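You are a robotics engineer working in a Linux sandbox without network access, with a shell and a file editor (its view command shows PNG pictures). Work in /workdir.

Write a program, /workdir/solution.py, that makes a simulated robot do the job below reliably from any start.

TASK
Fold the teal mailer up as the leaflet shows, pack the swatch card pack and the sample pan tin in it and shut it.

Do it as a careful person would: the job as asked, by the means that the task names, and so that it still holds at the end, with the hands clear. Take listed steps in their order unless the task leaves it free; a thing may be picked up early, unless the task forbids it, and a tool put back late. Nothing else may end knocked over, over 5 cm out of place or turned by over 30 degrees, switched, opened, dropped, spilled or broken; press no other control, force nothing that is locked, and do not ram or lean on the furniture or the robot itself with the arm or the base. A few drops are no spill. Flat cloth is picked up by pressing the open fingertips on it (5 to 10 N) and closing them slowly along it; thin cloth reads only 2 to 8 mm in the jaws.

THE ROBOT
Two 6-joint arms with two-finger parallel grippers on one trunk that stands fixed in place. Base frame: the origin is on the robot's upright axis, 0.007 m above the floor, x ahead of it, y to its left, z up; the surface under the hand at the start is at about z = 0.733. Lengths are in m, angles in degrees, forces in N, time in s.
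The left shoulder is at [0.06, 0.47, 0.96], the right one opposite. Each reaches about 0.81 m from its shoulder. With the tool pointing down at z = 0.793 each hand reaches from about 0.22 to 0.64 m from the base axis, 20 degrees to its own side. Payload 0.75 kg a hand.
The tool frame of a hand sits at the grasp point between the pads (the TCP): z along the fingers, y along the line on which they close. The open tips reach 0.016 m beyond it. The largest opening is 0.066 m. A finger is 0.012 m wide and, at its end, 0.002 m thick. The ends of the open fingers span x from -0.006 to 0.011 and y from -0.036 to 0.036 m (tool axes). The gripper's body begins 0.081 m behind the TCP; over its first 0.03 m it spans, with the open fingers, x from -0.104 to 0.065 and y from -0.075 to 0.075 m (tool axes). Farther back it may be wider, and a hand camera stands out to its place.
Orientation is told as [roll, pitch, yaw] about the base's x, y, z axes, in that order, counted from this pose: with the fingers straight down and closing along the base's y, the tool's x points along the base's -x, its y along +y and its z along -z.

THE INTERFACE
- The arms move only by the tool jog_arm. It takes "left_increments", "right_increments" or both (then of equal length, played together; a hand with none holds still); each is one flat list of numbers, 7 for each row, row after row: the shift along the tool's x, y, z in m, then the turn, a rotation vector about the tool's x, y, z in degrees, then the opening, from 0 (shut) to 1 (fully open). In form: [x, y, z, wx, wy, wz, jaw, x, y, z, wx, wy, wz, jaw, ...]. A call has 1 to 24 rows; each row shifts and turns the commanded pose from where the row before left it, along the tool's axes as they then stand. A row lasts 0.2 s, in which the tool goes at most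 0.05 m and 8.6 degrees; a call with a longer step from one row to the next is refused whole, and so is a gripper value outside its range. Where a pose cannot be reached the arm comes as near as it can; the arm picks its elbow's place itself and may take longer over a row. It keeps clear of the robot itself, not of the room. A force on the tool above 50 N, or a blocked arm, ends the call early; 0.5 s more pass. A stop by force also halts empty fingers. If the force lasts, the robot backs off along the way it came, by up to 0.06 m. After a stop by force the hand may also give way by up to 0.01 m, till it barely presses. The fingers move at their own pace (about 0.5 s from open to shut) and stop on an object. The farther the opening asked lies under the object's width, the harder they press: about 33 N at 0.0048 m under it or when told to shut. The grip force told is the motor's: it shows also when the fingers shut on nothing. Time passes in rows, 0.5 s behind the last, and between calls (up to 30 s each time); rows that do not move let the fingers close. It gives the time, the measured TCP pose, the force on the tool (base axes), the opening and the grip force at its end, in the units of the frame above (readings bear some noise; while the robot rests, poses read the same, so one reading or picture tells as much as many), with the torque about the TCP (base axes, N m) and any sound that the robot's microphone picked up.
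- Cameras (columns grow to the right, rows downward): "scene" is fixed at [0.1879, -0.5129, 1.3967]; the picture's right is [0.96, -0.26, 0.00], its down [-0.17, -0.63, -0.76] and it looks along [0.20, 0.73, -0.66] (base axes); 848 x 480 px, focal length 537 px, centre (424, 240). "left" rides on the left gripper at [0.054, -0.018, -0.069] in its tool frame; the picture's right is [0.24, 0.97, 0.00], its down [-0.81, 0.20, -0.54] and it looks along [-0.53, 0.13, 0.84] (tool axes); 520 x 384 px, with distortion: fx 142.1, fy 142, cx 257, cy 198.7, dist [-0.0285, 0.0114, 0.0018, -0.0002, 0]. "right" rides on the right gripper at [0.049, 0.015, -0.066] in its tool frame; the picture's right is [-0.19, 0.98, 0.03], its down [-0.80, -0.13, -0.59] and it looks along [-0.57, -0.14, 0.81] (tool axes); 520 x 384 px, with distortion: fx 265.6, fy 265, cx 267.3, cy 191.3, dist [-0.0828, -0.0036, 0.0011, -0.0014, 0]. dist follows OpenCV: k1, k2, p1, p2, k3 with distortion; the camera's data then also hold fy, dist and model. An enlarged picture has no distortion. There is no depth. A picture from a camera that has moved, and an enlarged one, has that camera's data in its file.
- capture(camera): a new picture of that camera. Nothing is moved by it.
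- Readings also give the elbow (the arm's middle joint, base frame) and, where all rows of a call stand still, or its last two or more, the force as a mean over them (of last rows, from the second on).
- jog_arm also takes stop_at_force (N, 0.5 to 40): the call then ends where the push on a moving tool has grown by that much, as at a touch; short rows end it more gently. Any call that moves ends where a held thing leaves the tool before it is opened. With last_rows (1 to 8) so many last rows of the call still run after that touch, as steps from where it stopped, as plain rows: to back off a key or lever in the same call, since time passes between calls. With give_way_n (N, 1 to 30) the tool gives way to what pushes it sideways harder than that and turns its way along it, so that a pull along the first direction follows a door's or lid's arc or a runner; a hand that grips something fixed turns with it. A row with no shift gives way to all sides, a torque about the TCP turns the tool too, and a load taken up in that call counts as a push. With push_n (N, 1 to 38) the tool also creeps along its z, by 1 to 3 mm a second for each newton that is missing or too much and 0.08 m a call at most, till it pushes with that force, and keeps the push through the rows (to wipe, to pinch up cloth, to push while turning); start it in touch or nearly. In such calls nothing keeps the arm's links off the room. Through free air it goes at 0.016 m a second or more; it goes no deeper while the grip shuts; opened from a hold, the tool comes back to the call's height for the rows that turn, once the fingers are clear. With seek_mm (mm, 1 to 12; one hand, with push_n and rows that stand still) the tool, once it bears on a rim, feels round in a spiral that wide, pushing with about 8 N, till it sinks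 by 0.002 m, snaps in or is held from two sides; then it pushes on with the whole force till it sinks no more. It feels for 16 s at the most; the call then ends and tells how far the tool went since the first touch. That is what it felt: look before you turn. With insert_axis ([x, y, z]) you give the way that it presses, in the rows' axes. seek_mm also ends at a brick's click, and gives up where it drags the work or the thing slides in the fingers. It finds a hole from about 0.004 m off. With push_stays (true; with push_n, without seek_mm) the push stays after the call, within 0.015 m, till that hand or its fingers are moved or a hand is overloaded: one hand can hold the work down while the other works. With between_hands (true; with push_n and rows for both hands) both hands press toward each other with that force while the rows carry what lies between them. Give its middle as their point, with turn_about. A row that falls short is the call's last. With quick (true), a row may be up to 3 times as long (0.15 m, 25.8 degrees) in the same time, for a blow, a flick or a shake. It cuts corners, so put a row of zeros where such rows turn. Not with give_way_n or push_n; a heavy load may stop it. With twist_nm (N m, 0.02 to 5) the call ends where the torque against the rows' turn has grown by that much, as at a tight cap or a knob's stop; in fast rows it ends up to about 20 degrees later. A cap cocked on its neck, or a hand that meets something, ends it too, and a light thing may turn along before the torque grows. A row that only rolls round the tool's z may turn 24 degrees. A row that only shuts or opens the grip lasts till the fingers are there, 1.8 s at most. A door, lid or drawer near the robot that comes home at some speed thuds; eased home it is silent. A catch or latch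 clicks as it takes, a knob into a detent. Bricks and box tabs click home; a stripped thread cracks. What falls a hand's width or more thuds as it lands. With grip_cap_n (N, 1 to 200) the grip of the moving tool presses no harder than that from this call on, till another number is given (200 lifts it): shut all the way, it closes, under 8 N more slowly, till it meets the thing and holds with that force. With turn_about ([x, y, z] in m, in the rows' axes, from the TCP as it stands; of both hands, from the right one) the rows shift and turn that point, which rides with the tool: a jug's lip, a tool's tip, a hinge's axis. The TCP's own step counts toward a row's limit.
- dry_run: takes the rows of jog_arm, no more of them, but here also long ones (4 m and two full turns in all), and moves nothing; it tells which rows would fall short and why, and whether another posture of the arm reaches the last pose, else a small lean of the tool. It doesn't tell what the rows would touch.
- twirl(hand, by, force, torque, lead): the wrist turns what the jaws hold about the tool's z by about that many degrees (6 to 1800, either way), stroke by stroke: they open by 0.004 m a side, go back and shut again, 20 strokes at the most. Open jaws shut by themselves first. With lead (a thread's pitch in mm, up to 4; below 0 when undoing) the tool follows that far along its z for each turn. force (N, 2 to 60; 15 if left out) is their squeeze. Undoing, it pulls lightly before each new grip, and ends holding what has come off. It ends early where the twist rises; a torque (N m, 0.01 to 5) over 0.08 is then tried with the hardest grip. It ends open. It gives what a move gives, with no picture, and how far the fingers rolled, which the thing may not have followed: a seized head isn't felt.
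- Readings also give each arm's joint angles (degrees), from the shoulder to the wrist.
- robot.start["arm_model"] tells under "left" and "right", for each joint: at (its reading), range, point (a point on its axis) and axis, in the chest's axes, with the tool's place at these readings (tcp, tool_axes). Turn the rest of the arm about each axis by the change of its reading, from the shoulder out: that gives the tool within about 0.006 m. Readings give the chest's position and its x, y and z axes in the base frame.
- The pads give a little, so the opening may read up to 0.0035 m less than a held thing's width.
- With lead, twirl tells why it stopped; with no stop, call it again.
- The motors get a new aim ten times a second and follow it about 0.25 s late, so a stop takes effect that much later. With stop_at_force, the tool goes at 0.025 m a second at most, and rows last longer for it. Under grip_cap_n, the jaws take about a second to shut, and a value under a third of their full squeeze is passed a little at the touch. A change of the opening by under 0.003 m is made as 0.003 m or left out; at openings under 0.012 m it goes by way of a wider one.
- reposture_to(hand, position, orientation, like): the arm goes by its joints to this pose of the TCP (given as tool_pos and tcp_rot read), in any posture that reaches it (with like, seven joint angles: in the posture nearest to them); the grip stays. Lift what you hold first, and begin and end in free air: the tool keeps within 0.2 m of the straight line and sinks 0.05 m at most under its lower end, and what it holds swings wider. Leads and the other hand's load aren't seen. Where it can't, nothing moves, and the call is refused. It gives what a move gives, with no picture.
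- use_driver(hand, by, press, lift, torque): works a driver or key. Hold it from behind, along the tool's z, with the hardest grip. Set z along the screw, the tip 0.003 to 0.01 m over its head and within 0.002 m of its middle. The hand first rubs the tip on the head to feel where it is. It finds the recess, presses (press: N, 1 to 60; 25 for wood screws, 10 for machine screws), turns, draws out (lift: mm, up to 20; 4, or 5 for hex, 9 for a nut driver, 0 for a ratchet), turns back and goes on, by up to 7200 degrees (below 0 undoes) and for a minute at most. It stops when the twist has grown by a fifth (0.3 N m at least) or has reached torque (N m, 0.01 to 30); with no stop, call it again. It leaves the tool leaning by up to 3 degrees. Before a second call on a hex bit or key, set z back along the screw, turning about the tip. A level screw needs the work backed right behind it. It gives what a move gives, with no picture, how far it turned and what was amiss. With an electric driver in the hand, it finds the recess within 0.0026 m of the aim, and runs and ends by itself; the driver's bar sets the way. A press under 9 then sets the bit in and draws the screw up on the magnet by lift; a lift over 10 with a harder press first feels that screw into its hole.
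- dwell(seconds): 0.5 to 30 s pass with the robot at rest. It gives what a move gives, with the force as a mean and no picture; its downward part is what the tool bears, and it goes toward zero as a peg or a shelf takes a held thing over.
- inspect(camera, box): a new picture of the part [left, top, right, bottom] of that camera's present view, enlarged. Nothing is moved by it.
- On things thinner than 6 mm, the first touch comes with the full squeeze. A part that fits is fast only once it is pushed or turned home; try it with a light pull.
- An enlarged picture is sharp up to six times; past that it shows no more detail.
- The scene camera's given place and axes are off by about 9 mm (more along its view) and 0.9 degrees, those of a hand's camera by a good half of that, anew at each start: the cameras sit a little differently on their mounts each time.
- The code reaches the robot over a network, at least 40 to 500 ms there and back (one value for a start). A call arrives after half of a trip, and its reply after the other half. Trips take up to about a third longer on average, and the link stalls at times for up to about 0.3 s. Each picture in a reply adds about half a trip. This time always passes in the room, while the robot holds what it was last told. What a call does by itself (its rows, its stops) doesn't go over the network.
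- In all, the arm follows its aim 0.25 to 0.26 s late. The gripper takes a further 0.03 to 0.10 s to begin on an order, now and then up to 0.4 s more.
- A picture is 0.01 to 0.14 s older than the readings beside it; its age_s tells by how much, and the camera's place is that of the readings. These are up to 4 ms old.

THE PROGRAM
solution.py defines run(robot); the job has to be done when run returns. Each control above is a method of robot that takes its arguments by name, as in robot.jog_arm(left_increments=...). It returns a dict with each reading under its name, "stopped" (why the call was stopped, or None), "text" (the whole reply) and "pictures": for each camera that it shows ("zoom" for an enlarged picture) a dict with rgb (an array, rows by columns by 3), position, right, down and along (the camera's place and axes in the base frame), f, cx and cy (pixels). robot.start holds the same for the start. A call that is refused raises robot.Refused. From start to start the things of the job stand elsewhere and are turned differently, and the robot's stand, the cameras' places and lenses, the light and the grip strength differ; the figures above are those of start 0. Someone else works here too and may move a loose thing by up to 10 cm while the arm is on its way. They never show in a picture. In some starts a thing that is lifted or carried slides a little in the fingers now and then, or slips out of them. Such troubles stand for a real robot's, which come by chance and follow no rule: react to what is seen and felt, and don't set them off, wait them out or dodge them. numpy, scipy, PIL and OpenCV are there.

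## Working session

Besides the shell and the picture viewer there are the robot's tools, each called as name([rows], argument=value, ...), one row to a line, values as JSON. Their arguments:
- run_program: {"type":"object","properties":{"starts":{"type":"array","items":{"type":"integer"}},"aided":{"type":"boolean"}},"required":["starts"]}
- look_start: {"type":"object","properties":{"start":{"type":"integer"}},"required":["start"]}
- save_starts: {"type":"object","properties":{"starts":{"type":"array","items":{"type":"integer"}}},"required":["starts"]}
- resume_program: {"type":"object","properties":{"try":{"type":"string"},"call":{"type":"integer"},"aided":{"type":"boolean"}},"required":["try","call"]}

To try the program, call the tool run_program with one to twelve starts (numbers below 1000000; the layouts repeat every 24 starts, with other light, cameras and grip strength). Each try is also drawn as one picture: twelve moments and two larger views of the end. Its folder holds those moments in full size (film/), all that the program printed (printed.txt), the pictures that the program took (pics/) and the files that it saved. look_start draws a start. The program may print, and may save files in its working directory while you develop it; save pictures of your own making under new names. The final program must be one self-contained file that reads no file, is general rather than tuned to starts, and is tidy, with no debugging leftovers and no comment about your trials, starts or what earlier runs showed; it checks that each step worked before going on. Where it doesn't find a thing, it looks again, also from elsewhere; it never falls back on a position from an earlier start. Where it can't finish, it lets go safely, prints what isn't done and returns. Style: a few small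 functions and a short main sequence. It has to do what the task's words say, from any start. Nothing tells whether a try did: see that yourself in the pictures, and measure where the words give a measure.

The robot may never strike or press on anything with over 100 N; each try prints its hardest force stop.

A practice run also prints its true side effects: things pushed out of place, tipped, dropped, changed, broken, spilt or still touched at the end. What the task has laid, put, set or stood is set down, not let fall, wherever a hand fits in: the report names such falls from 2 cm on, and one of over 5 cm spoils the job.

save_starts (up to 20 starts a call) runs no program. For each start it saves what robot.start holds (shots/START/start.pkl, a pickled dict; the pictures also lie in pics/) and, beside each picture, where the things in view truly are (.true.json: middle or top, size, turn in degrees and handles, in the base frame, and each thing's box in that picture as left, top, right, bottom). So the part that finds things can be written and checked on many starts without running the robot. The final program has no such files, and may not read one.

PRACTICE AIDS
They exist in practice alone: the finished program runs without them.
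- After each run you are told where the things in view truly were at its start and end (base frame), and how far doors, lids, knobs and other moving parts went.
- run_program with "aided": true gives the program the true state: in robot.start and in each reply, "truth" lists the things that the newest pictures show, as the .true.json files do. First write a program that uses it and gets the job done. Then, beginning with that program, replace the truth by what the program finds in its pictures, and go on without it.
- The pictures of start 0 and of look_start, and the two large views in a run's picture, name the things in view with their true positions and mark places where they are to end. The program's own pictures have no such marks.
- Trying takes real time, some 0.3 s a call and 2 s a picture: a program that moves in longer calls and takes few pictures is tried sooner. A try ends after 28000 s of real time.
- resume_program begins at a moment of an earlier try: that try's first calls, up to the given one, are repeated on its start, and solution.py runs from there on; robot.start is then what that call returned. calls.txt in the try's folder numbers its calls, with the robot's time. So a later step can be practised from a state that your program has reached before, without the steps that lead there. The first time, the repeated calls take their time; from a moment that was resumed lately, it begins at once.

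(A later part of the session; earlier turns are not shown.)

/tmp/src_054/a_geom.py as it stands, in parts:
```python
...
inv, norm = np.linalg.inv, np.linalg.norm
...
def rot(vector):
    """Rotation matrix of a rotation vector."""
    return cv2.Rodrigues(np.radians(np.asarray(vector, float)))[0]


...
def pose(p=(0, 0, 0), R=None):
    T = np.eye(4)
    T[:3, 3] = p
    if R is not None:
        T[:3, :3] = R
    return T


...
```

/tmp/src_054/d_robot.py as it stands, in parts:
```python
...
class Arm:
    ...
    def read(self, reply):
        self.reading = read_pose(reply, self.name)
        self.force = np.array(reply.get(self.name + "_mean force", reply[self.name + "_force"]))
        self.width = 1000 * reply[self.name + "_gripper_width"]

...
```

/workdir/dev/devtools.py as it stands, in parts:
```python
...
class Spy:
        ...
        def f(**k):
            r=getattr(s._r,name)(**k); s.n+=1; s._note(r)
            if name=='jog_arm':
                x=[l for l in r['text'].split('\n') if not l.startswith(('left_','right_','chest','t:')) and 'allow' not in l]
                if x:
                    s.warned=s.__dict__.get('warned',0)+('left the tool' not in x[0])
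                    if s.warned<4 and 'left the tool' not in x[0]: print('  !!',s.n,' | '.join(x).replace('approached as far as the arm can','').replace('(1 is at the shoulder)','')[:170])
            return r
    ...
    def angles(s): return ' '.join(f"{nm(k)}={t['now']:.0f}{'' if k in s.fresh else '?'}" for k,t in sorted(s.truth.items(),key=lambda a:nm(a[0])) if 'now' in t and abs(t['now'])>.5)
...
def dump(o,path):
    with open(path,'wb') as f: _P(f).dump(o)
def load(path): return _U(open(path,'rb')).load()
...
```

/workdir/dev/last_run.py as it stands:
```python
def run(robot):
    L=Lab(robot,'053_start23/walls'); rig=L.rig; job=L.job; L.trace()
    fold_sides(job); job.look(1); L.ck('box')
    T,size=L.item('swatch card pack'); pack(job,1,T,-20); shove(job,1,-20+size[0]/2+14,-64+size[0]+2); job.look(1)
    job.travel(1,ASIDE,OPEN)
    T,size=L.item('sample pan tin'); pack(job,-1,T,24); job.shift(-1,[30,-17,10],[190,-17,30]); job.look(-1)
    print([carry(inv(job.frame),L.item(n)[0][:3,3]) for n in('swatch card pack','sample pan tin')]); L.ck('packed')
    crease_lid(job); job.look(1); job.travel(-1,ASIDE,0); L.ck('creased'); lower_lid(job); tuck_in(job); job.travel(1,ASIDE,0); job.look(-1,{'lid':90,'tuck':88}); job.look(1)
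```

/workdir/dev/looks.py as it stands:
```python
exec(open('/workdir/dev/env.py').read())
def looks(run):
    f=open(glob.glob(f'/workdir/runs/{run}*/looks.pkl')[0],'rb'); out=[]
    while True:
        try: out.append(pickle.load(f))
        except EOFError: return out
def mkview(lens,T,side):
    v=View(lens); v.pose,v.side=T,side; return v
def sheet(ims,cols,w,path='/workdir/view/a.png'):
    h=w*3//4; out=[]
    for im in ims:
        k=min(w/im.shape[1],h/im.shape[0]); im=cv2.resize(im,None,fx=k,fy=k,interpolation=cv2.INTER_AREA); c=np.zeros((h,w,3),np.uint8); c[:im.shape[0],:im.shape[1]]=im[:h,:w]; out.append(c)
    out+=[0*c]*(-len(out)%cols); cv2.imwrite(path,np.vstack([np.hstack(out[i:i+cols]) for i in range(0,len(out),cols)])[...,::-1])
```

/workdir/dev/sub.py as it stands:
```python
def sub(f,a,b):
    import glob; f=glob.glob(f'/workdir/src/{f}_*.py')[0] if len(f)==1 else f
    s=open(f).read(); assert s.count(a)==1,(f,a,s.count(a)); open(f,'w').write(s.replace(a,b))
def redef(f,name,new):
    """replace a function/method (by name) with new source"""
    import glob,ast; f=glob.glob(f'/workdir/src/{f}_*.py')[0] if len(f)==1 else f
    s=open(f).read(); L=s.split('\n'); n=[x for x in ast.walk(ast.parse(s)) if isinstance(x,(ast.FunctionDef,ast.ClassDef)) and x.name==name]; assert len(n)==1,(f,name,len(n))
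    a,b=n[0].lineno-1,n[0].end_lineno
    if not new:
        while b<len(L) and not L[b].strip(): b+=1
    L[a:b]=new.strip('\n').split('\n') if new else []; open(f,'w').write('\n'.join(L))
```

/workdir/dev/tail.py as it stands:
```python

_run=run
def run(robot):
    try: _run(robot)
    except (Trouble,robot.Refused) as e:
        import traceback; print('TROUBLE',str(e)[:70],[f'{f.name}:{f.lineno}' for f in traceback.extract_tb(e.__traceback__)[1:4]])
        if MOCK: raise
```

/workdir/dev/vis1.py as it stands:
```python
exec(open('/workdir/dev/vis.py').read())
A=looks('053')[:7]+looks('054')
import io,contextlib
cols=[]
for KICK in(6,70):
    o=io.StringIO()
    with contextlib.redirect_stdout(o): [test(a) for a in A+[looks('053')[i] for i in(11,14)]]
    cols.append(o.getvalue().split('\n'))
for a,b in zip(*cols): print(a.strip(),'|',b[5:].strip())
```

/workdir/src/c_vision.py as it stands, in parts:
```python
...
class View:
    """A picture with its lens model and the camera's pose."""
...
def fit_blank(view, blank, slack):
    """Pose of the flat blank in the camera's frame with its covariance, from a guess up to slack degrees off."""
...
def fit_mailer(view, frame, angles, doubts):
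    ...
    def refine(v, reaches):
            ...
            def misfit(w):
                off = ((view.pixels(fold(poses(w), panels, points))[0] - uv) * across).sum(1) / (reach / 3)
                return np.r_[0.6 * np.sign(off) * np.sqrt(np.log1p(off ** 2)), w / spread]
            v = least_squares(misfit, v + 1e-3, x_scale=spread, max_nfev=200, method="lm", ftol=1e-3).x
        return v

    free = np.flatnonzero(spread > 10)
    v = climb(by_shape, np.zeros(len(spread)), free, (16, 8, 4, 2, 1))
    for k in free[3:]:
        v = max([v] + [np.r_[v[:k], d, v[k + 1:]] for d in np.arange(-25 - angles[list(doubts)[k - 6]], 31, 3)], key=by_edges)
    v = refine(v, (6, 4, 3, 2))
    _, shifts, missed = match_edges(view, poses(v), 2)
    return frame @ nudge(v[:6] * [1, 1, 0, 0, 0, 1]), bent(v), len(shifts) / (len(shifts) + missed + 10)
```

```bash
cd /workdir && python3 - <<'E'
exec(open('dev/sub.py').read())
sub('c','''    for k in free[3:]:
        v = max([v] + [np.r_[v[:k], d, v[k + 1:]] for d in np.arange(-25 - angles[list(doubts)[k - 6]], 31, 3)], key=by_edges)
    v = refine(v, (6, 4, 3, 2))
''','''    for _ in range(2):
        for k in free[3:]:
            v = max([v] + [np.r_[v[:k], d, v[k + 1:]] for d in np.arange(-25 - angles[list(doubts)[k - 6]], 31, 3)], key=by_edges)
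        v = max((refine(np.r_[v[0], v[1] + d, v[2:]], (6, 4, 2)) for d in (-7, 0, 7)), key=by_edges)
''')
E
python3 dev/vis1.py | awk '/q0\.[0-7]|\*[+-][0-9][0-9]/'
cat > dev/startviews.py <<'E'
exec(open('/workdir/dev/looks.py').read())
out={}
for d in sorted(glob.glob('/workdir/shots/*'),key=lambda d:int(d.split('/')[-1])):
    st=pickle.load(open(d+'/start.pkl','rb')); T={t['name']:t for f in glob.glob(d+'/pics/*.true.json') for t in json.load(open(f))['things']}
    t=T['teal mailer']; B=pose(1000*np.array(t['centre'])-1.5*Z,rot(t['yaw']*Z)); V=[]
    for n,p in st['pictures'].items():
        v=View(p); f=fit_blank(v,B,3 if n=='scene' else 10)
        if f: V.append((p,B@inv(f[0]),{'scene':0,'left':-1,'right':1}[n]))
    out[int(d.split('/')[-1])]=(B,V,[T[k] for k in('swatch card pack','sample pan tin') if k in T])
pickle.dump(out,open('/workdir/dev/startviews.pkl','wb')); print([len(v[1]) for v in out.values()])
E
python3 dev/startviews.py
```

```text
387 R q0.89 d(-0.7 0.5 -0.3) | q0.01 d(-50.6 -71.4 -9.7) lid+4
423 R q0.89 d(-0.8 0.4 -0.2) | q0.12 d(-9.1 31.9 -22.5)
451 R q0.91 d(-1.0 0.6 -0.1) Rwin*+11 | q0.90 d(-0.9 0.6 -0.1)
477 L q0.87 d(1.3 1.1 -0.2) | q0.09 d(31.2 -65.7 4.7) tuck+3 Lwin*+17
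486 R q0.88 d(-1.1 0.8 -0.0) | q0.16 d(-10.2 32.7 29.9) Rwin+3
274 L q0.85 d(0.9 -0.1 -0.3) Lfe+4 Ltop*-12 Linn*+11 6s | q0.77 d(0.8 -0.3 -0.3) Lfe-3 Lout*+40 Ltop*+42 Linn*+62 6s
349 R q0.87 d(0.2 -0.3 -0.6) Rtop*-15 Rinn*+3 Ltop+4 Linn-3 6s | q0.87 d(0.3 -0.3 -0.6) Rbe+3 Rtop*-18 Rinn*+6 Ltop+3 5s
[3, 3, 2, 3, 3, 3, 3, 2, 3, 3, 3, 3, 3, 3, 3, 3, 3, 3, 3, 2, 3, 3, 3, 3, 3, 3, 2, 3, 3, 3, 3, 2, 3, 3, 3, 3, 3, 3, 2, 3, 3, 3, 3, 3, 3, 3, 3, 3, 3, 2]
```

```bash
cd /workdir && ls && wc -l src/*.py dev/*.py && cat mk.sh
```

```text
__pycache__
dev
lg
mk.sh
pics
runs
shots
solution.py
src
start0
view
  102 src/a_geom.py
  125 src/b_model.py
  211 src/c_vision.py
  243 src/d_robot.py
  106 src/e_moves.py
   52 src/f_walls.py
  125 src/g_sides.py
   70 src/h_lid.py
   45 src/i_items.py
   44 src/j_main.py
   11 dev/a1.py
   22 dev/a2.py
   14 dev/a3.py
    7 dev/a4.py
   17 dev/audit.py
   70 dev/cal1.py
   26 dev/cal2.py
   52 dev/coll.py
  100 dev/devtools.py
    4 dev/env.py
   29 dev/geom0.py
    8 dev/last_run.py
  114 dev/lib0.py
   13 dev/looks.py
    9 dev/mont.py
   21 dev/ortho.py
   30 dev/rect.py
   19 dev/region.py
   37 dev/smoke.py
   10 dev/startviews.py
   11 dev/sub.py
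    6 dev/t1.py
   14 dev/t2.py
   14 dev/t3.py
   29 dev/t4.py
   23 dev/t5.py
   20 dev/t6.py
    7 dev/t7.py
    7 dev/tail.py
   24 dev/vis.py
    9 dev/vis1.py
 1900 total
#!/bin/bash
# usage: mk.sh <<EOF (run function) EOF ; mk.sh - reuses the last one
cd /workdir; [ "$1" = "-" ] || cat > dev/last_run.py
cat src/[a-y]_*.py dev/devtools.py dev/last_run.py dev/tail.py > solution.py; python3 -m py_compile solution.py && { [ -n "$NOSMOKE" ] || python3 dev/smoke.py; }
```

```bash
cd /workdir && cat src/a_*.py src/b_*.py src/c_*.py
```

```text
import re

import cv2
import numpy as np
from scipy.optimize import least_squares
from scipy.spatial.transform import Rotation

# ---------------------------------------------------------------- geometry (mm and degrees throughout)

X, Y, Z = np.eye(3)
DOWN = np.diag([-1.0, 1.0, -1.0])
inv, norm = np.linalg.inv, np.linalg.norm


def unit(v):
    return np.asarray(v, float) / max(norm(v), 1e-12)


def cos(deg):
    return np.cos(np.radians(deg))


def sin(deg):
    return np.sin(np.radians(deg))


def atan2(y, x):
    return np.degrees(np.arctan2(y, x))


def wrap(deg, period=360):
    return (deg + period / 2) % period - period / 2


def rot(vector):
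    """Rotation matrix of a rotation vector."""
    return cv2.Rodrigues(np.radians(np.asarray(vector, float)))[0]


def rotvec(R):
    return np.degrees(Rotation.from_matrix(R).as_rotvec())


def pose(p=(0, 0, 0), R=None):
    T = np.eye(4)
    T[:3, 3] = p
    if R is not None:
        T[:3, :3] = R
    return T


def nudge(six):
    """Pose of a shift and a rotation vector."""
    return pose(six[:3], rot(six[3:6]))


def carry(T, points):
    return np.asarray(points, float) @ T[:3, :3].T + T[:3, 3]


def blend(A, B, s):
    return pose(A[:3, 3] + s * (B[:3, 3] - A[:3, 3]), A[:3, :3] @ rot(s * rotvec(A[:3, :3].T @ B[:3, :3])))


# ---------------------------------------------------------------- the arms' kinematics

UPPER_ARM, FOREARM, WRIST_TO_TCP = np.array([59.55, 0, 300]), 300.0, 199.7
FLANGE = np.array([[0, 0, 1.0], [0, 1, 0], [-1, 0, 0]])


def shoulder(side):
    """side is +1 for the right arm and -1 for the left one."""
    return np.array([60.0, -470.0 * side, 960.0])


def forward(side, q):
    R = rot(side * q[0] * Z) @ rot(q[1] * Y)
    elbow = shoulder(side) + R @ UPPER_ARM
    R = R @ rot((q[2] - 90) * Y)
    wrist = elbow + R[:, 0] * FOREARM
    R = R @ rot(side * q[3] * X) @ rot(q[4] * Y) @ rot(side * q[5] * X)
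    return pose(wrist + R[:, 0] * WRIST_TO_TCP, R @ FLANGE)


def inverse(side, T):
    d = T[:3, 3] - T[:3, 2] * WRIST_TO_TCP - shoulder(side)
    upper = norm(UPPER_ARM)
    span = min(norm(d), upper + FOREARM - 1e-3)
    at_shoulder, at_wrist = (np.degrees(np.arccos((a * a + span * span - b * b) / (2 * a * span)))
                             for a, b in ((upper, FOREARM), (FOREARM, upper)))
    heading, rise = atan2(d[1], d[0]), atan2(d[2], norm(d[:2]))
    lean, dip = 90 - rise - at_shoulder - atan2(UPPER_ARM[0], UPPER_ARM[2]), at_wrist - rise
    R = (rot(heading * Z) @ rot(dip * Y)).T @ T[:3, :3] @ FLANGE.T
    return np.array([side * heading, lean, dip + 90 - lean, side * atan2(R[1, 0], -R[2, 0]),
                     atan2(norm(R[1:, 0]), R[0, 0]), side * atan2(R[0, 1], R[0, 2])])


def read_pose(reply, name):
    R = Rotation.from_euler("xyz", reply[name + "_tcp_rot"], degrees=True).as_matrix()
    return pose(1000 * np.array(reply[name + "_tool_pos"]), R @ DOWN)


# ---------------------------------------------------------------- the mailer: x to its right, y to its lid, z up

CARD = 3.0


def build_panels():
    """name -> (parent, a point of the crease, the way out from it, outline), all on the flat blank."""
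    def both(half):
        return half + [(-x, y) for x, y in half[::-1]]

    ear = [(80, 54.8), (124, 54.8), (127, 58), (127, 92), (102, 106.5), (80, 107.8)]
    wing = [(72, 113), (80, 114), (90, 118.5), (100, 127), (110, 138.5), (120.5, 153.5), (120.5, 185.5), (72, 202.7)]
    tuck = [(67.3, 209.3), (67.3, 242), (65.8, 249.7), (61.4, 256.1), (55, 260.5), (47.3, 262)]
    panels = {
        "base": (None, (0, 0), (0, 0), both([(83.3, -51.5), (83.3, 51.5)])),
        "front": ("base", (0, -51.5), (0, -1), both([(4, -99), (9, -103), (11, -109.3), (80, -109.3), (80, -51.5)])),
        "back": ("base", (0, 51.5), (0, 1), both([(80, 51.5), (80, 109.4)])),
        "lid": ("back", (0, 109.4), (0, 1), both([(72, 109.4), (72, 209.3)])),
        "tuck": ("lid", (0, 209.3), (0, 1), both(tuck)),
    }
    for s in (1, -1):
        for name, parent, x, outline in (
                ("front ear", "front", 80, [(x, -y) for x, y in ear[::-1]]),
                ("back ear", "back", 80, ear),
                ("wing", "lid", 72, wing),
                ("outer", "base", 83.3, [(83.3, -52.8), (141.3, -52.8), (141.3, 52.8), (83.3, 52.8)]),
                ("top", ("outer", s), 141.3, [(141.3, -48.7), (148.1, -48.5), (148.1, 48.5), (141.3, 48.7)]),
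                ("inner", ("top", s), 148.1, [(148.1, -48.5), (203, -45.7), (203, 45.7), (148.1, 48.5)])):
            panels[name, s] = (parent, (s * x, 0), (s, 0), [(s * u, v) for u, v in outline[::s]])
    return {name: (parent, np.array([*at, CARD / 2]), np.array([*out, 0.0]), np.array(outline, float))
            for name, (parent, at, out, outline) in panels.items()}


PANELS = build_panels()


def panel_poses(angles):
    """Where each panel of the flat blank is carried to in the mailer's frame, for these crease angles."""
    poses = {}
    for name, (parent, at, out, _) in PANELS.items():
        R = rot(angles.get(name, 0) * np.array([out[1], -out[0], 0]))
        poses[name] = poses[parent] @ pose(at - R @ at, R) if parent else np.eye(4)
    return poses


def inside(outline, points):
    x, y = points[..., :1], points[..., 1:2]
    (x0, y0), (x1, y1) = outline.T, np.roll(outline, -1, 0).T
    return (((y0 > y) != (y1 > y)) & (x < x0 + (y - y0) * (x1 - x0) / (y1 - y0 + 1e-12))).sum(-1) % 2 == 1


def on_blank(points):
    return np.any([inside(outline, points) for *_, outline in PANELS.values()], 0)


def rim_samples(outline, pitch):
    """Points along an anticlockwise outline, with their outward normals."""
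    points, normals = [], []
    for a, b in zip(outline, np.roll(outline, -1, 0)):
        count = int(norm(b - a) / pitch)
        for k in range(count):
            points.append([*(a + (b - a) * (k + 0.5) / count), 0])
            normals.append(unit([b[1] - a[1], a[0] - b[0], 0]))
    return np.array(points), np.array(normals)


def blank_rim():
    points, normals = map(np.vstack, zip(*(rim_samples(outline, 5) for *_, outline in PANELS.values())))
    free = ~on_blank(points + 6 * normals) & ~((abs(points[:, 0]) > 200) & (abs(points[:, 1]) < 14))
    return points[free] + CARD * Z, normals[free]


RIM, RIM_NORMALS = blank_rim()


def draw_blank():
    """The flat blank in cells of a quarter mm: 0 beside it, else the number of the panel."""
    cells = np.zeros((2200, 2200), np.uint8)
    for k, (*_, outline) in enumerate(PANELS.values()):
        cv2.fillPoly(cells, [np.int32(4 * outline[:, ::-1] + 1100.5)], k + 1)
    return cells


BLANK = draw_blank()


def panel_at(points):
    i, j = np.clip(4 * points.T[:2] + 1100.5, 0, 2199).astype(int)
    return BLANK[i, j].T


EDGE_PANELS, EDGE_POINTS, EDGE_NORMALS = map(np.array, zip(*(
    (k, point + z * Z, normal) for z in (0, CARD) for k, (*_, outline) in enumerate(PANELS.values())
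    for point, normal in zip(*rim_samples(outline, 5)))))


def fold(poses, panels, points):
    """Carries points of the flat blank along with their panels."""
    return np.einsum("nij,nj->ni", poses[panels, :3, :3], points) + poses[panels, :3, 3]


def cast(poses, rays):
    """How far along rays from the origin the mailer is first met, and whether it is teal there."""
    depth, teal = np.full(len(rays), np.inf), np.zeros(len(rays), bool)
    for k, back in enumerate(inv(poses)):
        eye, way = back[:3, 3], rays @ back[:3, :3].T
        enter, leave = np.sort((np.array([[0], [CARD]]) - eye[2]) / (way[:, 2] + 1e-9), 0)
        t = np.array([enter, np.clip(1.01, enter, leave), leave])
        met = panel_at(eye + t[..., None] * way)
        t = np.where((met == k + 1) & (t > 0), t, np.inf).min(0)
        teal, depth = np.where(t < depth, met[0] > 0, teal), np.minimum(t, depth)
    return depth, teal


def visible_edges(poses):
    """Where teal is seen to end from the origin: the panels, the points on the flat blank, and the ways along and out."""
    at = fold(poses, EDGE_PANELS, EDGE_POINTS)
    along = fold(poses, EDGE_PANELS, EDGE_POINTS + np.cross(Z, EDGE_NORMALS)) - at
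    out = np.cross(at, along)
    out /= norm(out, axis=1, keepdims=True)
    depth, teal = (v.reshape(4, -1) for v in cast(poses, np.vstack([at + d * out for d in (-2, -0.3, 0.3, 2)])))
    seen = (depth[1:3].min(0) > 0.985) & (teal[0] == teal[1]) & (teal[1] != teal[2]) & (teal[2] == teal[3])
    return EDGE_PANELS[seen], EDGE_POINTS[seen], along[seen], np.where(teal[:1].T, out, -out)[seen]


# ---------------------------------------------------------------- pictures

class View:
    """A picture with its lens model and the camera's pose."""

    def __init__(self, picture):
        self.lens = picture
        u, _, v = np.linalg.svd(np.c_[picture["right"], picture["down"], picture["along"]])
        self.told = self.pose = pose(1000 * np.array(picture["position"]), u @ v)
        self.rgb = cv2.GaussianBlur(picture["rgb"].astype(np.float32), (0, 0), 0.8)
        red, cyan = self.rgb[..., 0], self.rgb[..., 1:].mean(2)
        self.teal = (cyan - red) / (cyan + 15) > 0.2
        self.dark = (self.rgb.max(2) < 70) & ~self.teal
        bright = self.rgb.max(2)
        drab = np.uint8((2 * bright - self.rgb.min(2) < 0.6 * np.percentile(bright[::4, ::4], 90)) & ~self.teal)
        self.robot = cv2.dilate(cv2.erode(drab, np.ones((7, 7))), np.ones((11, 11))) > 0
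        self.card = np.where(self.robot, 0, np.where(self.teal, 1, -1)).astype(np.float32)  # yes, no or hidden
        self.size = np.array(self.teal.shape[::-1])

    def pixels(self, local):
        """Pixels of points in the camera's frame, and which of them are in the picture."""
        xy = local[:, :2] / np.maximum(local[:, 2:], 1)
        seen = local[:, 2] > 10
        if "dist" in self.lens:
            k1, k2, p1, p2, _ = self.lens["dist"]
            x, y = np.clip(xy, -3, 3).T
            r2 = x * x + y * y
            seen &= (r2 < 4) & (1 + 3 * k1 * r2 + 5 * k2 * r2 ** 2 > 0.35)
            gain = 1 + k1 * r2 + k2 * r2 ** 2
            xy = np.c_[x * gain + 2 * p1 * x * y + p2 * (r2 + 2 * x * x),
                       y * gain + 2 * p2 * x * y + p1 * (r2 + 2 * y * y)]
        uv = xy * [self.lens["f"], self.lens.get("fy", self.lens["f"])] + [self.lens["cx"] - 0.5, self.lens["cy"] - 0.5]
        return uv, seen & (uv > 3).all(1) & (uv < self.size - 4).all(1)

    def project(self, points):
        return self.pixels(carry(inv(self.pose), points))

    def sample(self, image, uv, seen):
        """The image's values at these pixels, and zero where they aren't seen."""
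        u, v = np.where(seen[:, None], uv + 0.5, 0).astype(int).T
        return (image[v, u].T * seen).T

    def evidence(self):
        """+1 on teal card, -1 on anything else, 0 where the robot may be in the way."""
        return np.where(self.teal, 1.0, np.where(self.dark, 0.0, -1.0))

    def profiles(self, local, tangents, normals, reach):
        """Colours across model edges (camera frame): pixels, image normals, offsets, colours, which are seen."""
        uv, seen = self.pixels(local)
        along = self.pixels(local + tangents)[0] - uv
        across = np.c_[along[:, 1], -along[:, 0]] / (norm(along, axis=1, keepdims=True) + 1e-9)
        across *= np.sign(((self.pixels(local + normals)[0] - uv) * across).sum(1))[:, None]
        offsets = np.arange(-reach, reach + 0.1, 0.5)
        grid = np.clip(uv[:, None] + across[:, None] * offsets[:, None], -10, 2000).astype(np.float32)
        colours = cv2.remap(self.rgb, grid[..., 0], grid[..., 1], cv2.INTER_LINEAR, borderMode=cv2.BORDER_REPLICATE)
        return uv, across, offsets, colours, seen


def plane_grid(xs, ys, z):
    x, y = np.meshgrid(xs, ys, indexing="ij")
    return np.stack([x, y, np.full(x.shape, z)], -1).astype(float)


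def search_blank(views, table):
    """Rough pose of the flat blank and how well it matches (0 to 1), by sliding its shape over the table."""
    cell = 8
    grid = plane_grid(np.arange(-150, 1000, cell), np.arange(-850, 850, cell), table)
    votes = sum(v.sample(v.evidence(), *v.project(grid.reshape(-1, 3))) for v in views)
    votes = np.clip(votes, -1, 1).reshape(grid.shape[:2]).astype(np.float32)
    patch = plane_grid(*[np.arange(-36, 37) * cell] * 2, 0)
    shape = on_blank(patch).astype(np.float32)
    shape = (2 * shape - cv2.dilate(shape, np.ones((5, 5))))
    best = (-1, None)
    for yaw in range(0, 360, 3):
        turned = cv2.warpAffine(shape, cv2.getRotationMatrix2D((36, 36), yaw, 1), shape.shape)
        _, score, _, (j, i) = cv2.minMaxLoc(cv2.matchTemplate(votes, turned, cv2.TM_CCORR))
        if score > best[0]:
            best = score, pose(grid[i + 36, j + 36], rot(yaw * Z))
    return best[1], best[0] / abs(shape).sum()


def match_rim(view, blank, reach):
    """Finds the flat blank's rim (blank: its pose in the camera's frame) within reach pixels of where it should be."""
    turn = blank[:3, :3].T
    uv, across, offsets, colours, found = view.profiles(
        carry(blank, RIM), np.cross(Z, RIM_NORMALS) @ turn, RIM_NORMALS @ turn, reach + 5)
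    around = (cv2.dilate(view.teal.astype(np.uint8), np.ones((21, 21))) > 0) & ~view.teal & ~view.dark
    teal, table = np.median(view.rgb[view.teal][::7], 0), unit(np.median(view.rgb[around][::3], 0))
    axis = teal - table * (teal @ table)
    level = colours @ axis / (axis @ teal)
    drop = level[:, :-2] - level[:, 2:]
    rows, k = np.arange(len(RIM)), 8 + drop[:, 8:-8].argmax(1)
    window = np.arange(-5, 6)
    weight = np.maximum(drop[rows[:, None], k[:, None] + window] - 0.3 * drop[rows, k][:, None], 0)
    shift = offsets[k + 1] + 0.5 * (weight @ window) / (weight.sum(1) + 1e-9)
    found &= (level[rows, k - 7] > 0.4) & (level[rows, k + 9] < 0.25) & (colours[rows, k + 9].max(1) > 80)
    return found, (uv + across * shift[:, None])[found], across[found]


def fit_blank(view, blank, slack):
    """Pose of the flat blank in the camera's frame with its covariance, from a guess up to slack degrees off."""
    if view.teal.sum() < 1500:
        return None
    guess = inv(view.pose) @ blank
    probes = carry(guess, np.vstack([RIM[::2] + d * RIM_NORMALS[::2] for d in (-18, -6, 6, 18)]))
    expected, evidence = np.where(on_blank(carry(inv(guess), probes)), 1, -1), view.evidence()

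    def agreement(turn):
        uv, seen = view.pixels(probes @ turn.T)
        return (view.sample(evidence, uv, seen) * expected - 0.5 * seen).sum()

    steps = np.arange(-slack, slack + 0.1, max(1.0, slack / 7))
    fit = pose(R=max((rot([a, b, 0]) for a in steps for b in steps), key=agreement)) @ guess
    for reach in (12, 8, 4, 2):
        found, uv, across = match_rim(view, fit, reach)
        if found.sum() < 70:
            return None
        result = least_squares(lambda v: ((view.pixels(carry(nudge(v) @ fit, RIM[found]))[0] - uv) * across).sum(1),
                               np.zeros(6), loss="cauchy", f_scale=reach / 4, max_nfev=12)
        fit = nudge(result.x) @ fit
    if np.median(abs(result.fun)) > 0.45:
        return None
    return fit, inv(result.jac.T @ result.jac + 1e-6 * np.eye(6))


def stack(frame, angles):
    return frame @ np.array(list(panel_poses(angles).values()))


def match_edges(view, poses, reach):
    """Seeks the edges of the mailer (poses: its panels' in the camera's frame) within reach pixels.

    Gives (panels, points, pixels, image normals) of those found, how far off each was, and how many were missed."""
    panels, points, along, out = visible_edges(poses)
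    uv, across, offsets, colours, seen = view.profiles(fold(poses, panels, points), along, out, reach + 4)
    grid = np.clip(uv[:, None] + across[:, None] * offsets[:, None], -10, 2000).astype(np.float32)
    card = cv2.remap(view.card, grid[..., 0], grid[..., 1], cv2.INTER_NEAREST)
    ends = card[:, 6:-10] - card[:, 7:-9] == 2
    rows, k = np.arange(len(uv)), 8 + np.where(ends, abs(offsets[8:-8]), np.inf).argmin(1)
    seen &= card[:, abs(offsets) <= 2].all(1)
    found = seen & ends.any(1)
    window = colours[rows[:, None], k[:, None] + np.arange(-6, 5)]
    step = window[:, :1] - window[:, -1:]
    share = np.clip(((window - window[:, -1:]) * step).sum(2) / ((step ** 2).sum(2) + 1), 0, 1)
    shift = offsets[k] - 3.25 + 0.5 * share.sum(1)
    return (panels[found], points[found], (uv + across * shift[:, None])[found], across[found]), shift[found], (seen & ~found).sum()


def coverage(view, poses):
    """How many more pixels of the mailer's silhouette are teal than are not."""
    mask = np.zeros(view.card.shape, np.uint8)
    for T, (*_, outline) in zip(poses, PANELS.values()):
        corners = view.pixels(carry(T, np.c_[outline, np.full(len(outline), CARD / 2)]))[0]
        cv2.fillPoly(mask, [np.int32(np.clip(corners + 0.5, -3000, 3000))], 1)
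    return (mask * view.card).sum()


def climb(score, v, free, steps):
    """Raises a score by stepping the free entries of v."""
    best = score(v)
    for step in steps:
        before = None
        while best != before:
            before = best
            for change in np.vstack([step * np.eye(len(v))[free], -step * np.eye(len(v))[free]]):
                if (value := score(v + change)) > best:
                    best, v = value, v + change
    return v


def fit_mailer(view, frame, angles, doubts):
    """Fits the mailer's place to a picture, and the creases named in doubts, which may be about that many degrees off.

    Gives the frame, the angles and the share of its edges that were found."""
    spread = np.r_[40, 40, 1, 0.6, 0.6, 15, list(doubts.values())]
    start = inv(view.pose) @ frame
    pixel = norm(start[:3, 3]) / view.lens["f"]

    def bent(v):
        return {**angles, **{name: angles[name] + d for name, d in zip(doubts, v[6:])}}

    def poses(v):
        return stack(start @ nudge(v), bent(v))

    def by_shape(v):
        return coverage(view, poses(v)) * pixel ** 2 / 30 - 2 * ((v / spread) ** 2).sum()

    def by_edges(v):
        _, shifts, missed = match_edges(view, poses(v), 4)
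        return (1 - (shifts / 4) ** 2).sum() - missed / 2 + by_shape(v)

    def refine(v, reaches):
        for reach in reaches:
            (panels, points, uv, across), _, _ = match_edges(view, poses(v), reach)

            def misfit(w):
                off = ((view.pixels(fold(poses(w), panels, points))[0] - uv) * across).sum(1) / (reach / 3)
                return np.r_[0.6 * np.sign(off) * np.sqrt(np.log1p(off ** 2)), w / spread]
            v = least_squares(misfit, v + 1e-3, x_scale=spread, max_nfev=200, method="lm", ftol=1e-3).x
        return v

    free = np.flatnonzero(spread > 10)
    v = climb(by_shape, np.zeros(len(spread)), free, (16, 8, 4, 2, 1))
    for _ in range(2):
        for k in free[3:]:
            v = max([v] + [np.r_[v[:k], d, v[k + 1:]] for d in np.arange(-25 - angles[list(doubts)[k - 6]], 31, 3)], key=by_edges)
        v = max((refine(np.r_[v[0], v[1] + d, v[2:]], (6, 4, 2)) for d in (-7, 0, 7)), key=by_edges)
    _, shifts, missed = match_edges(view, poses(v), 2)
    return frame @ nudge(v[:6] * [1, 1, 0, 0, 0, 1]), bent(v), len(shifts) / (len(shifts) + missed + 10)
```

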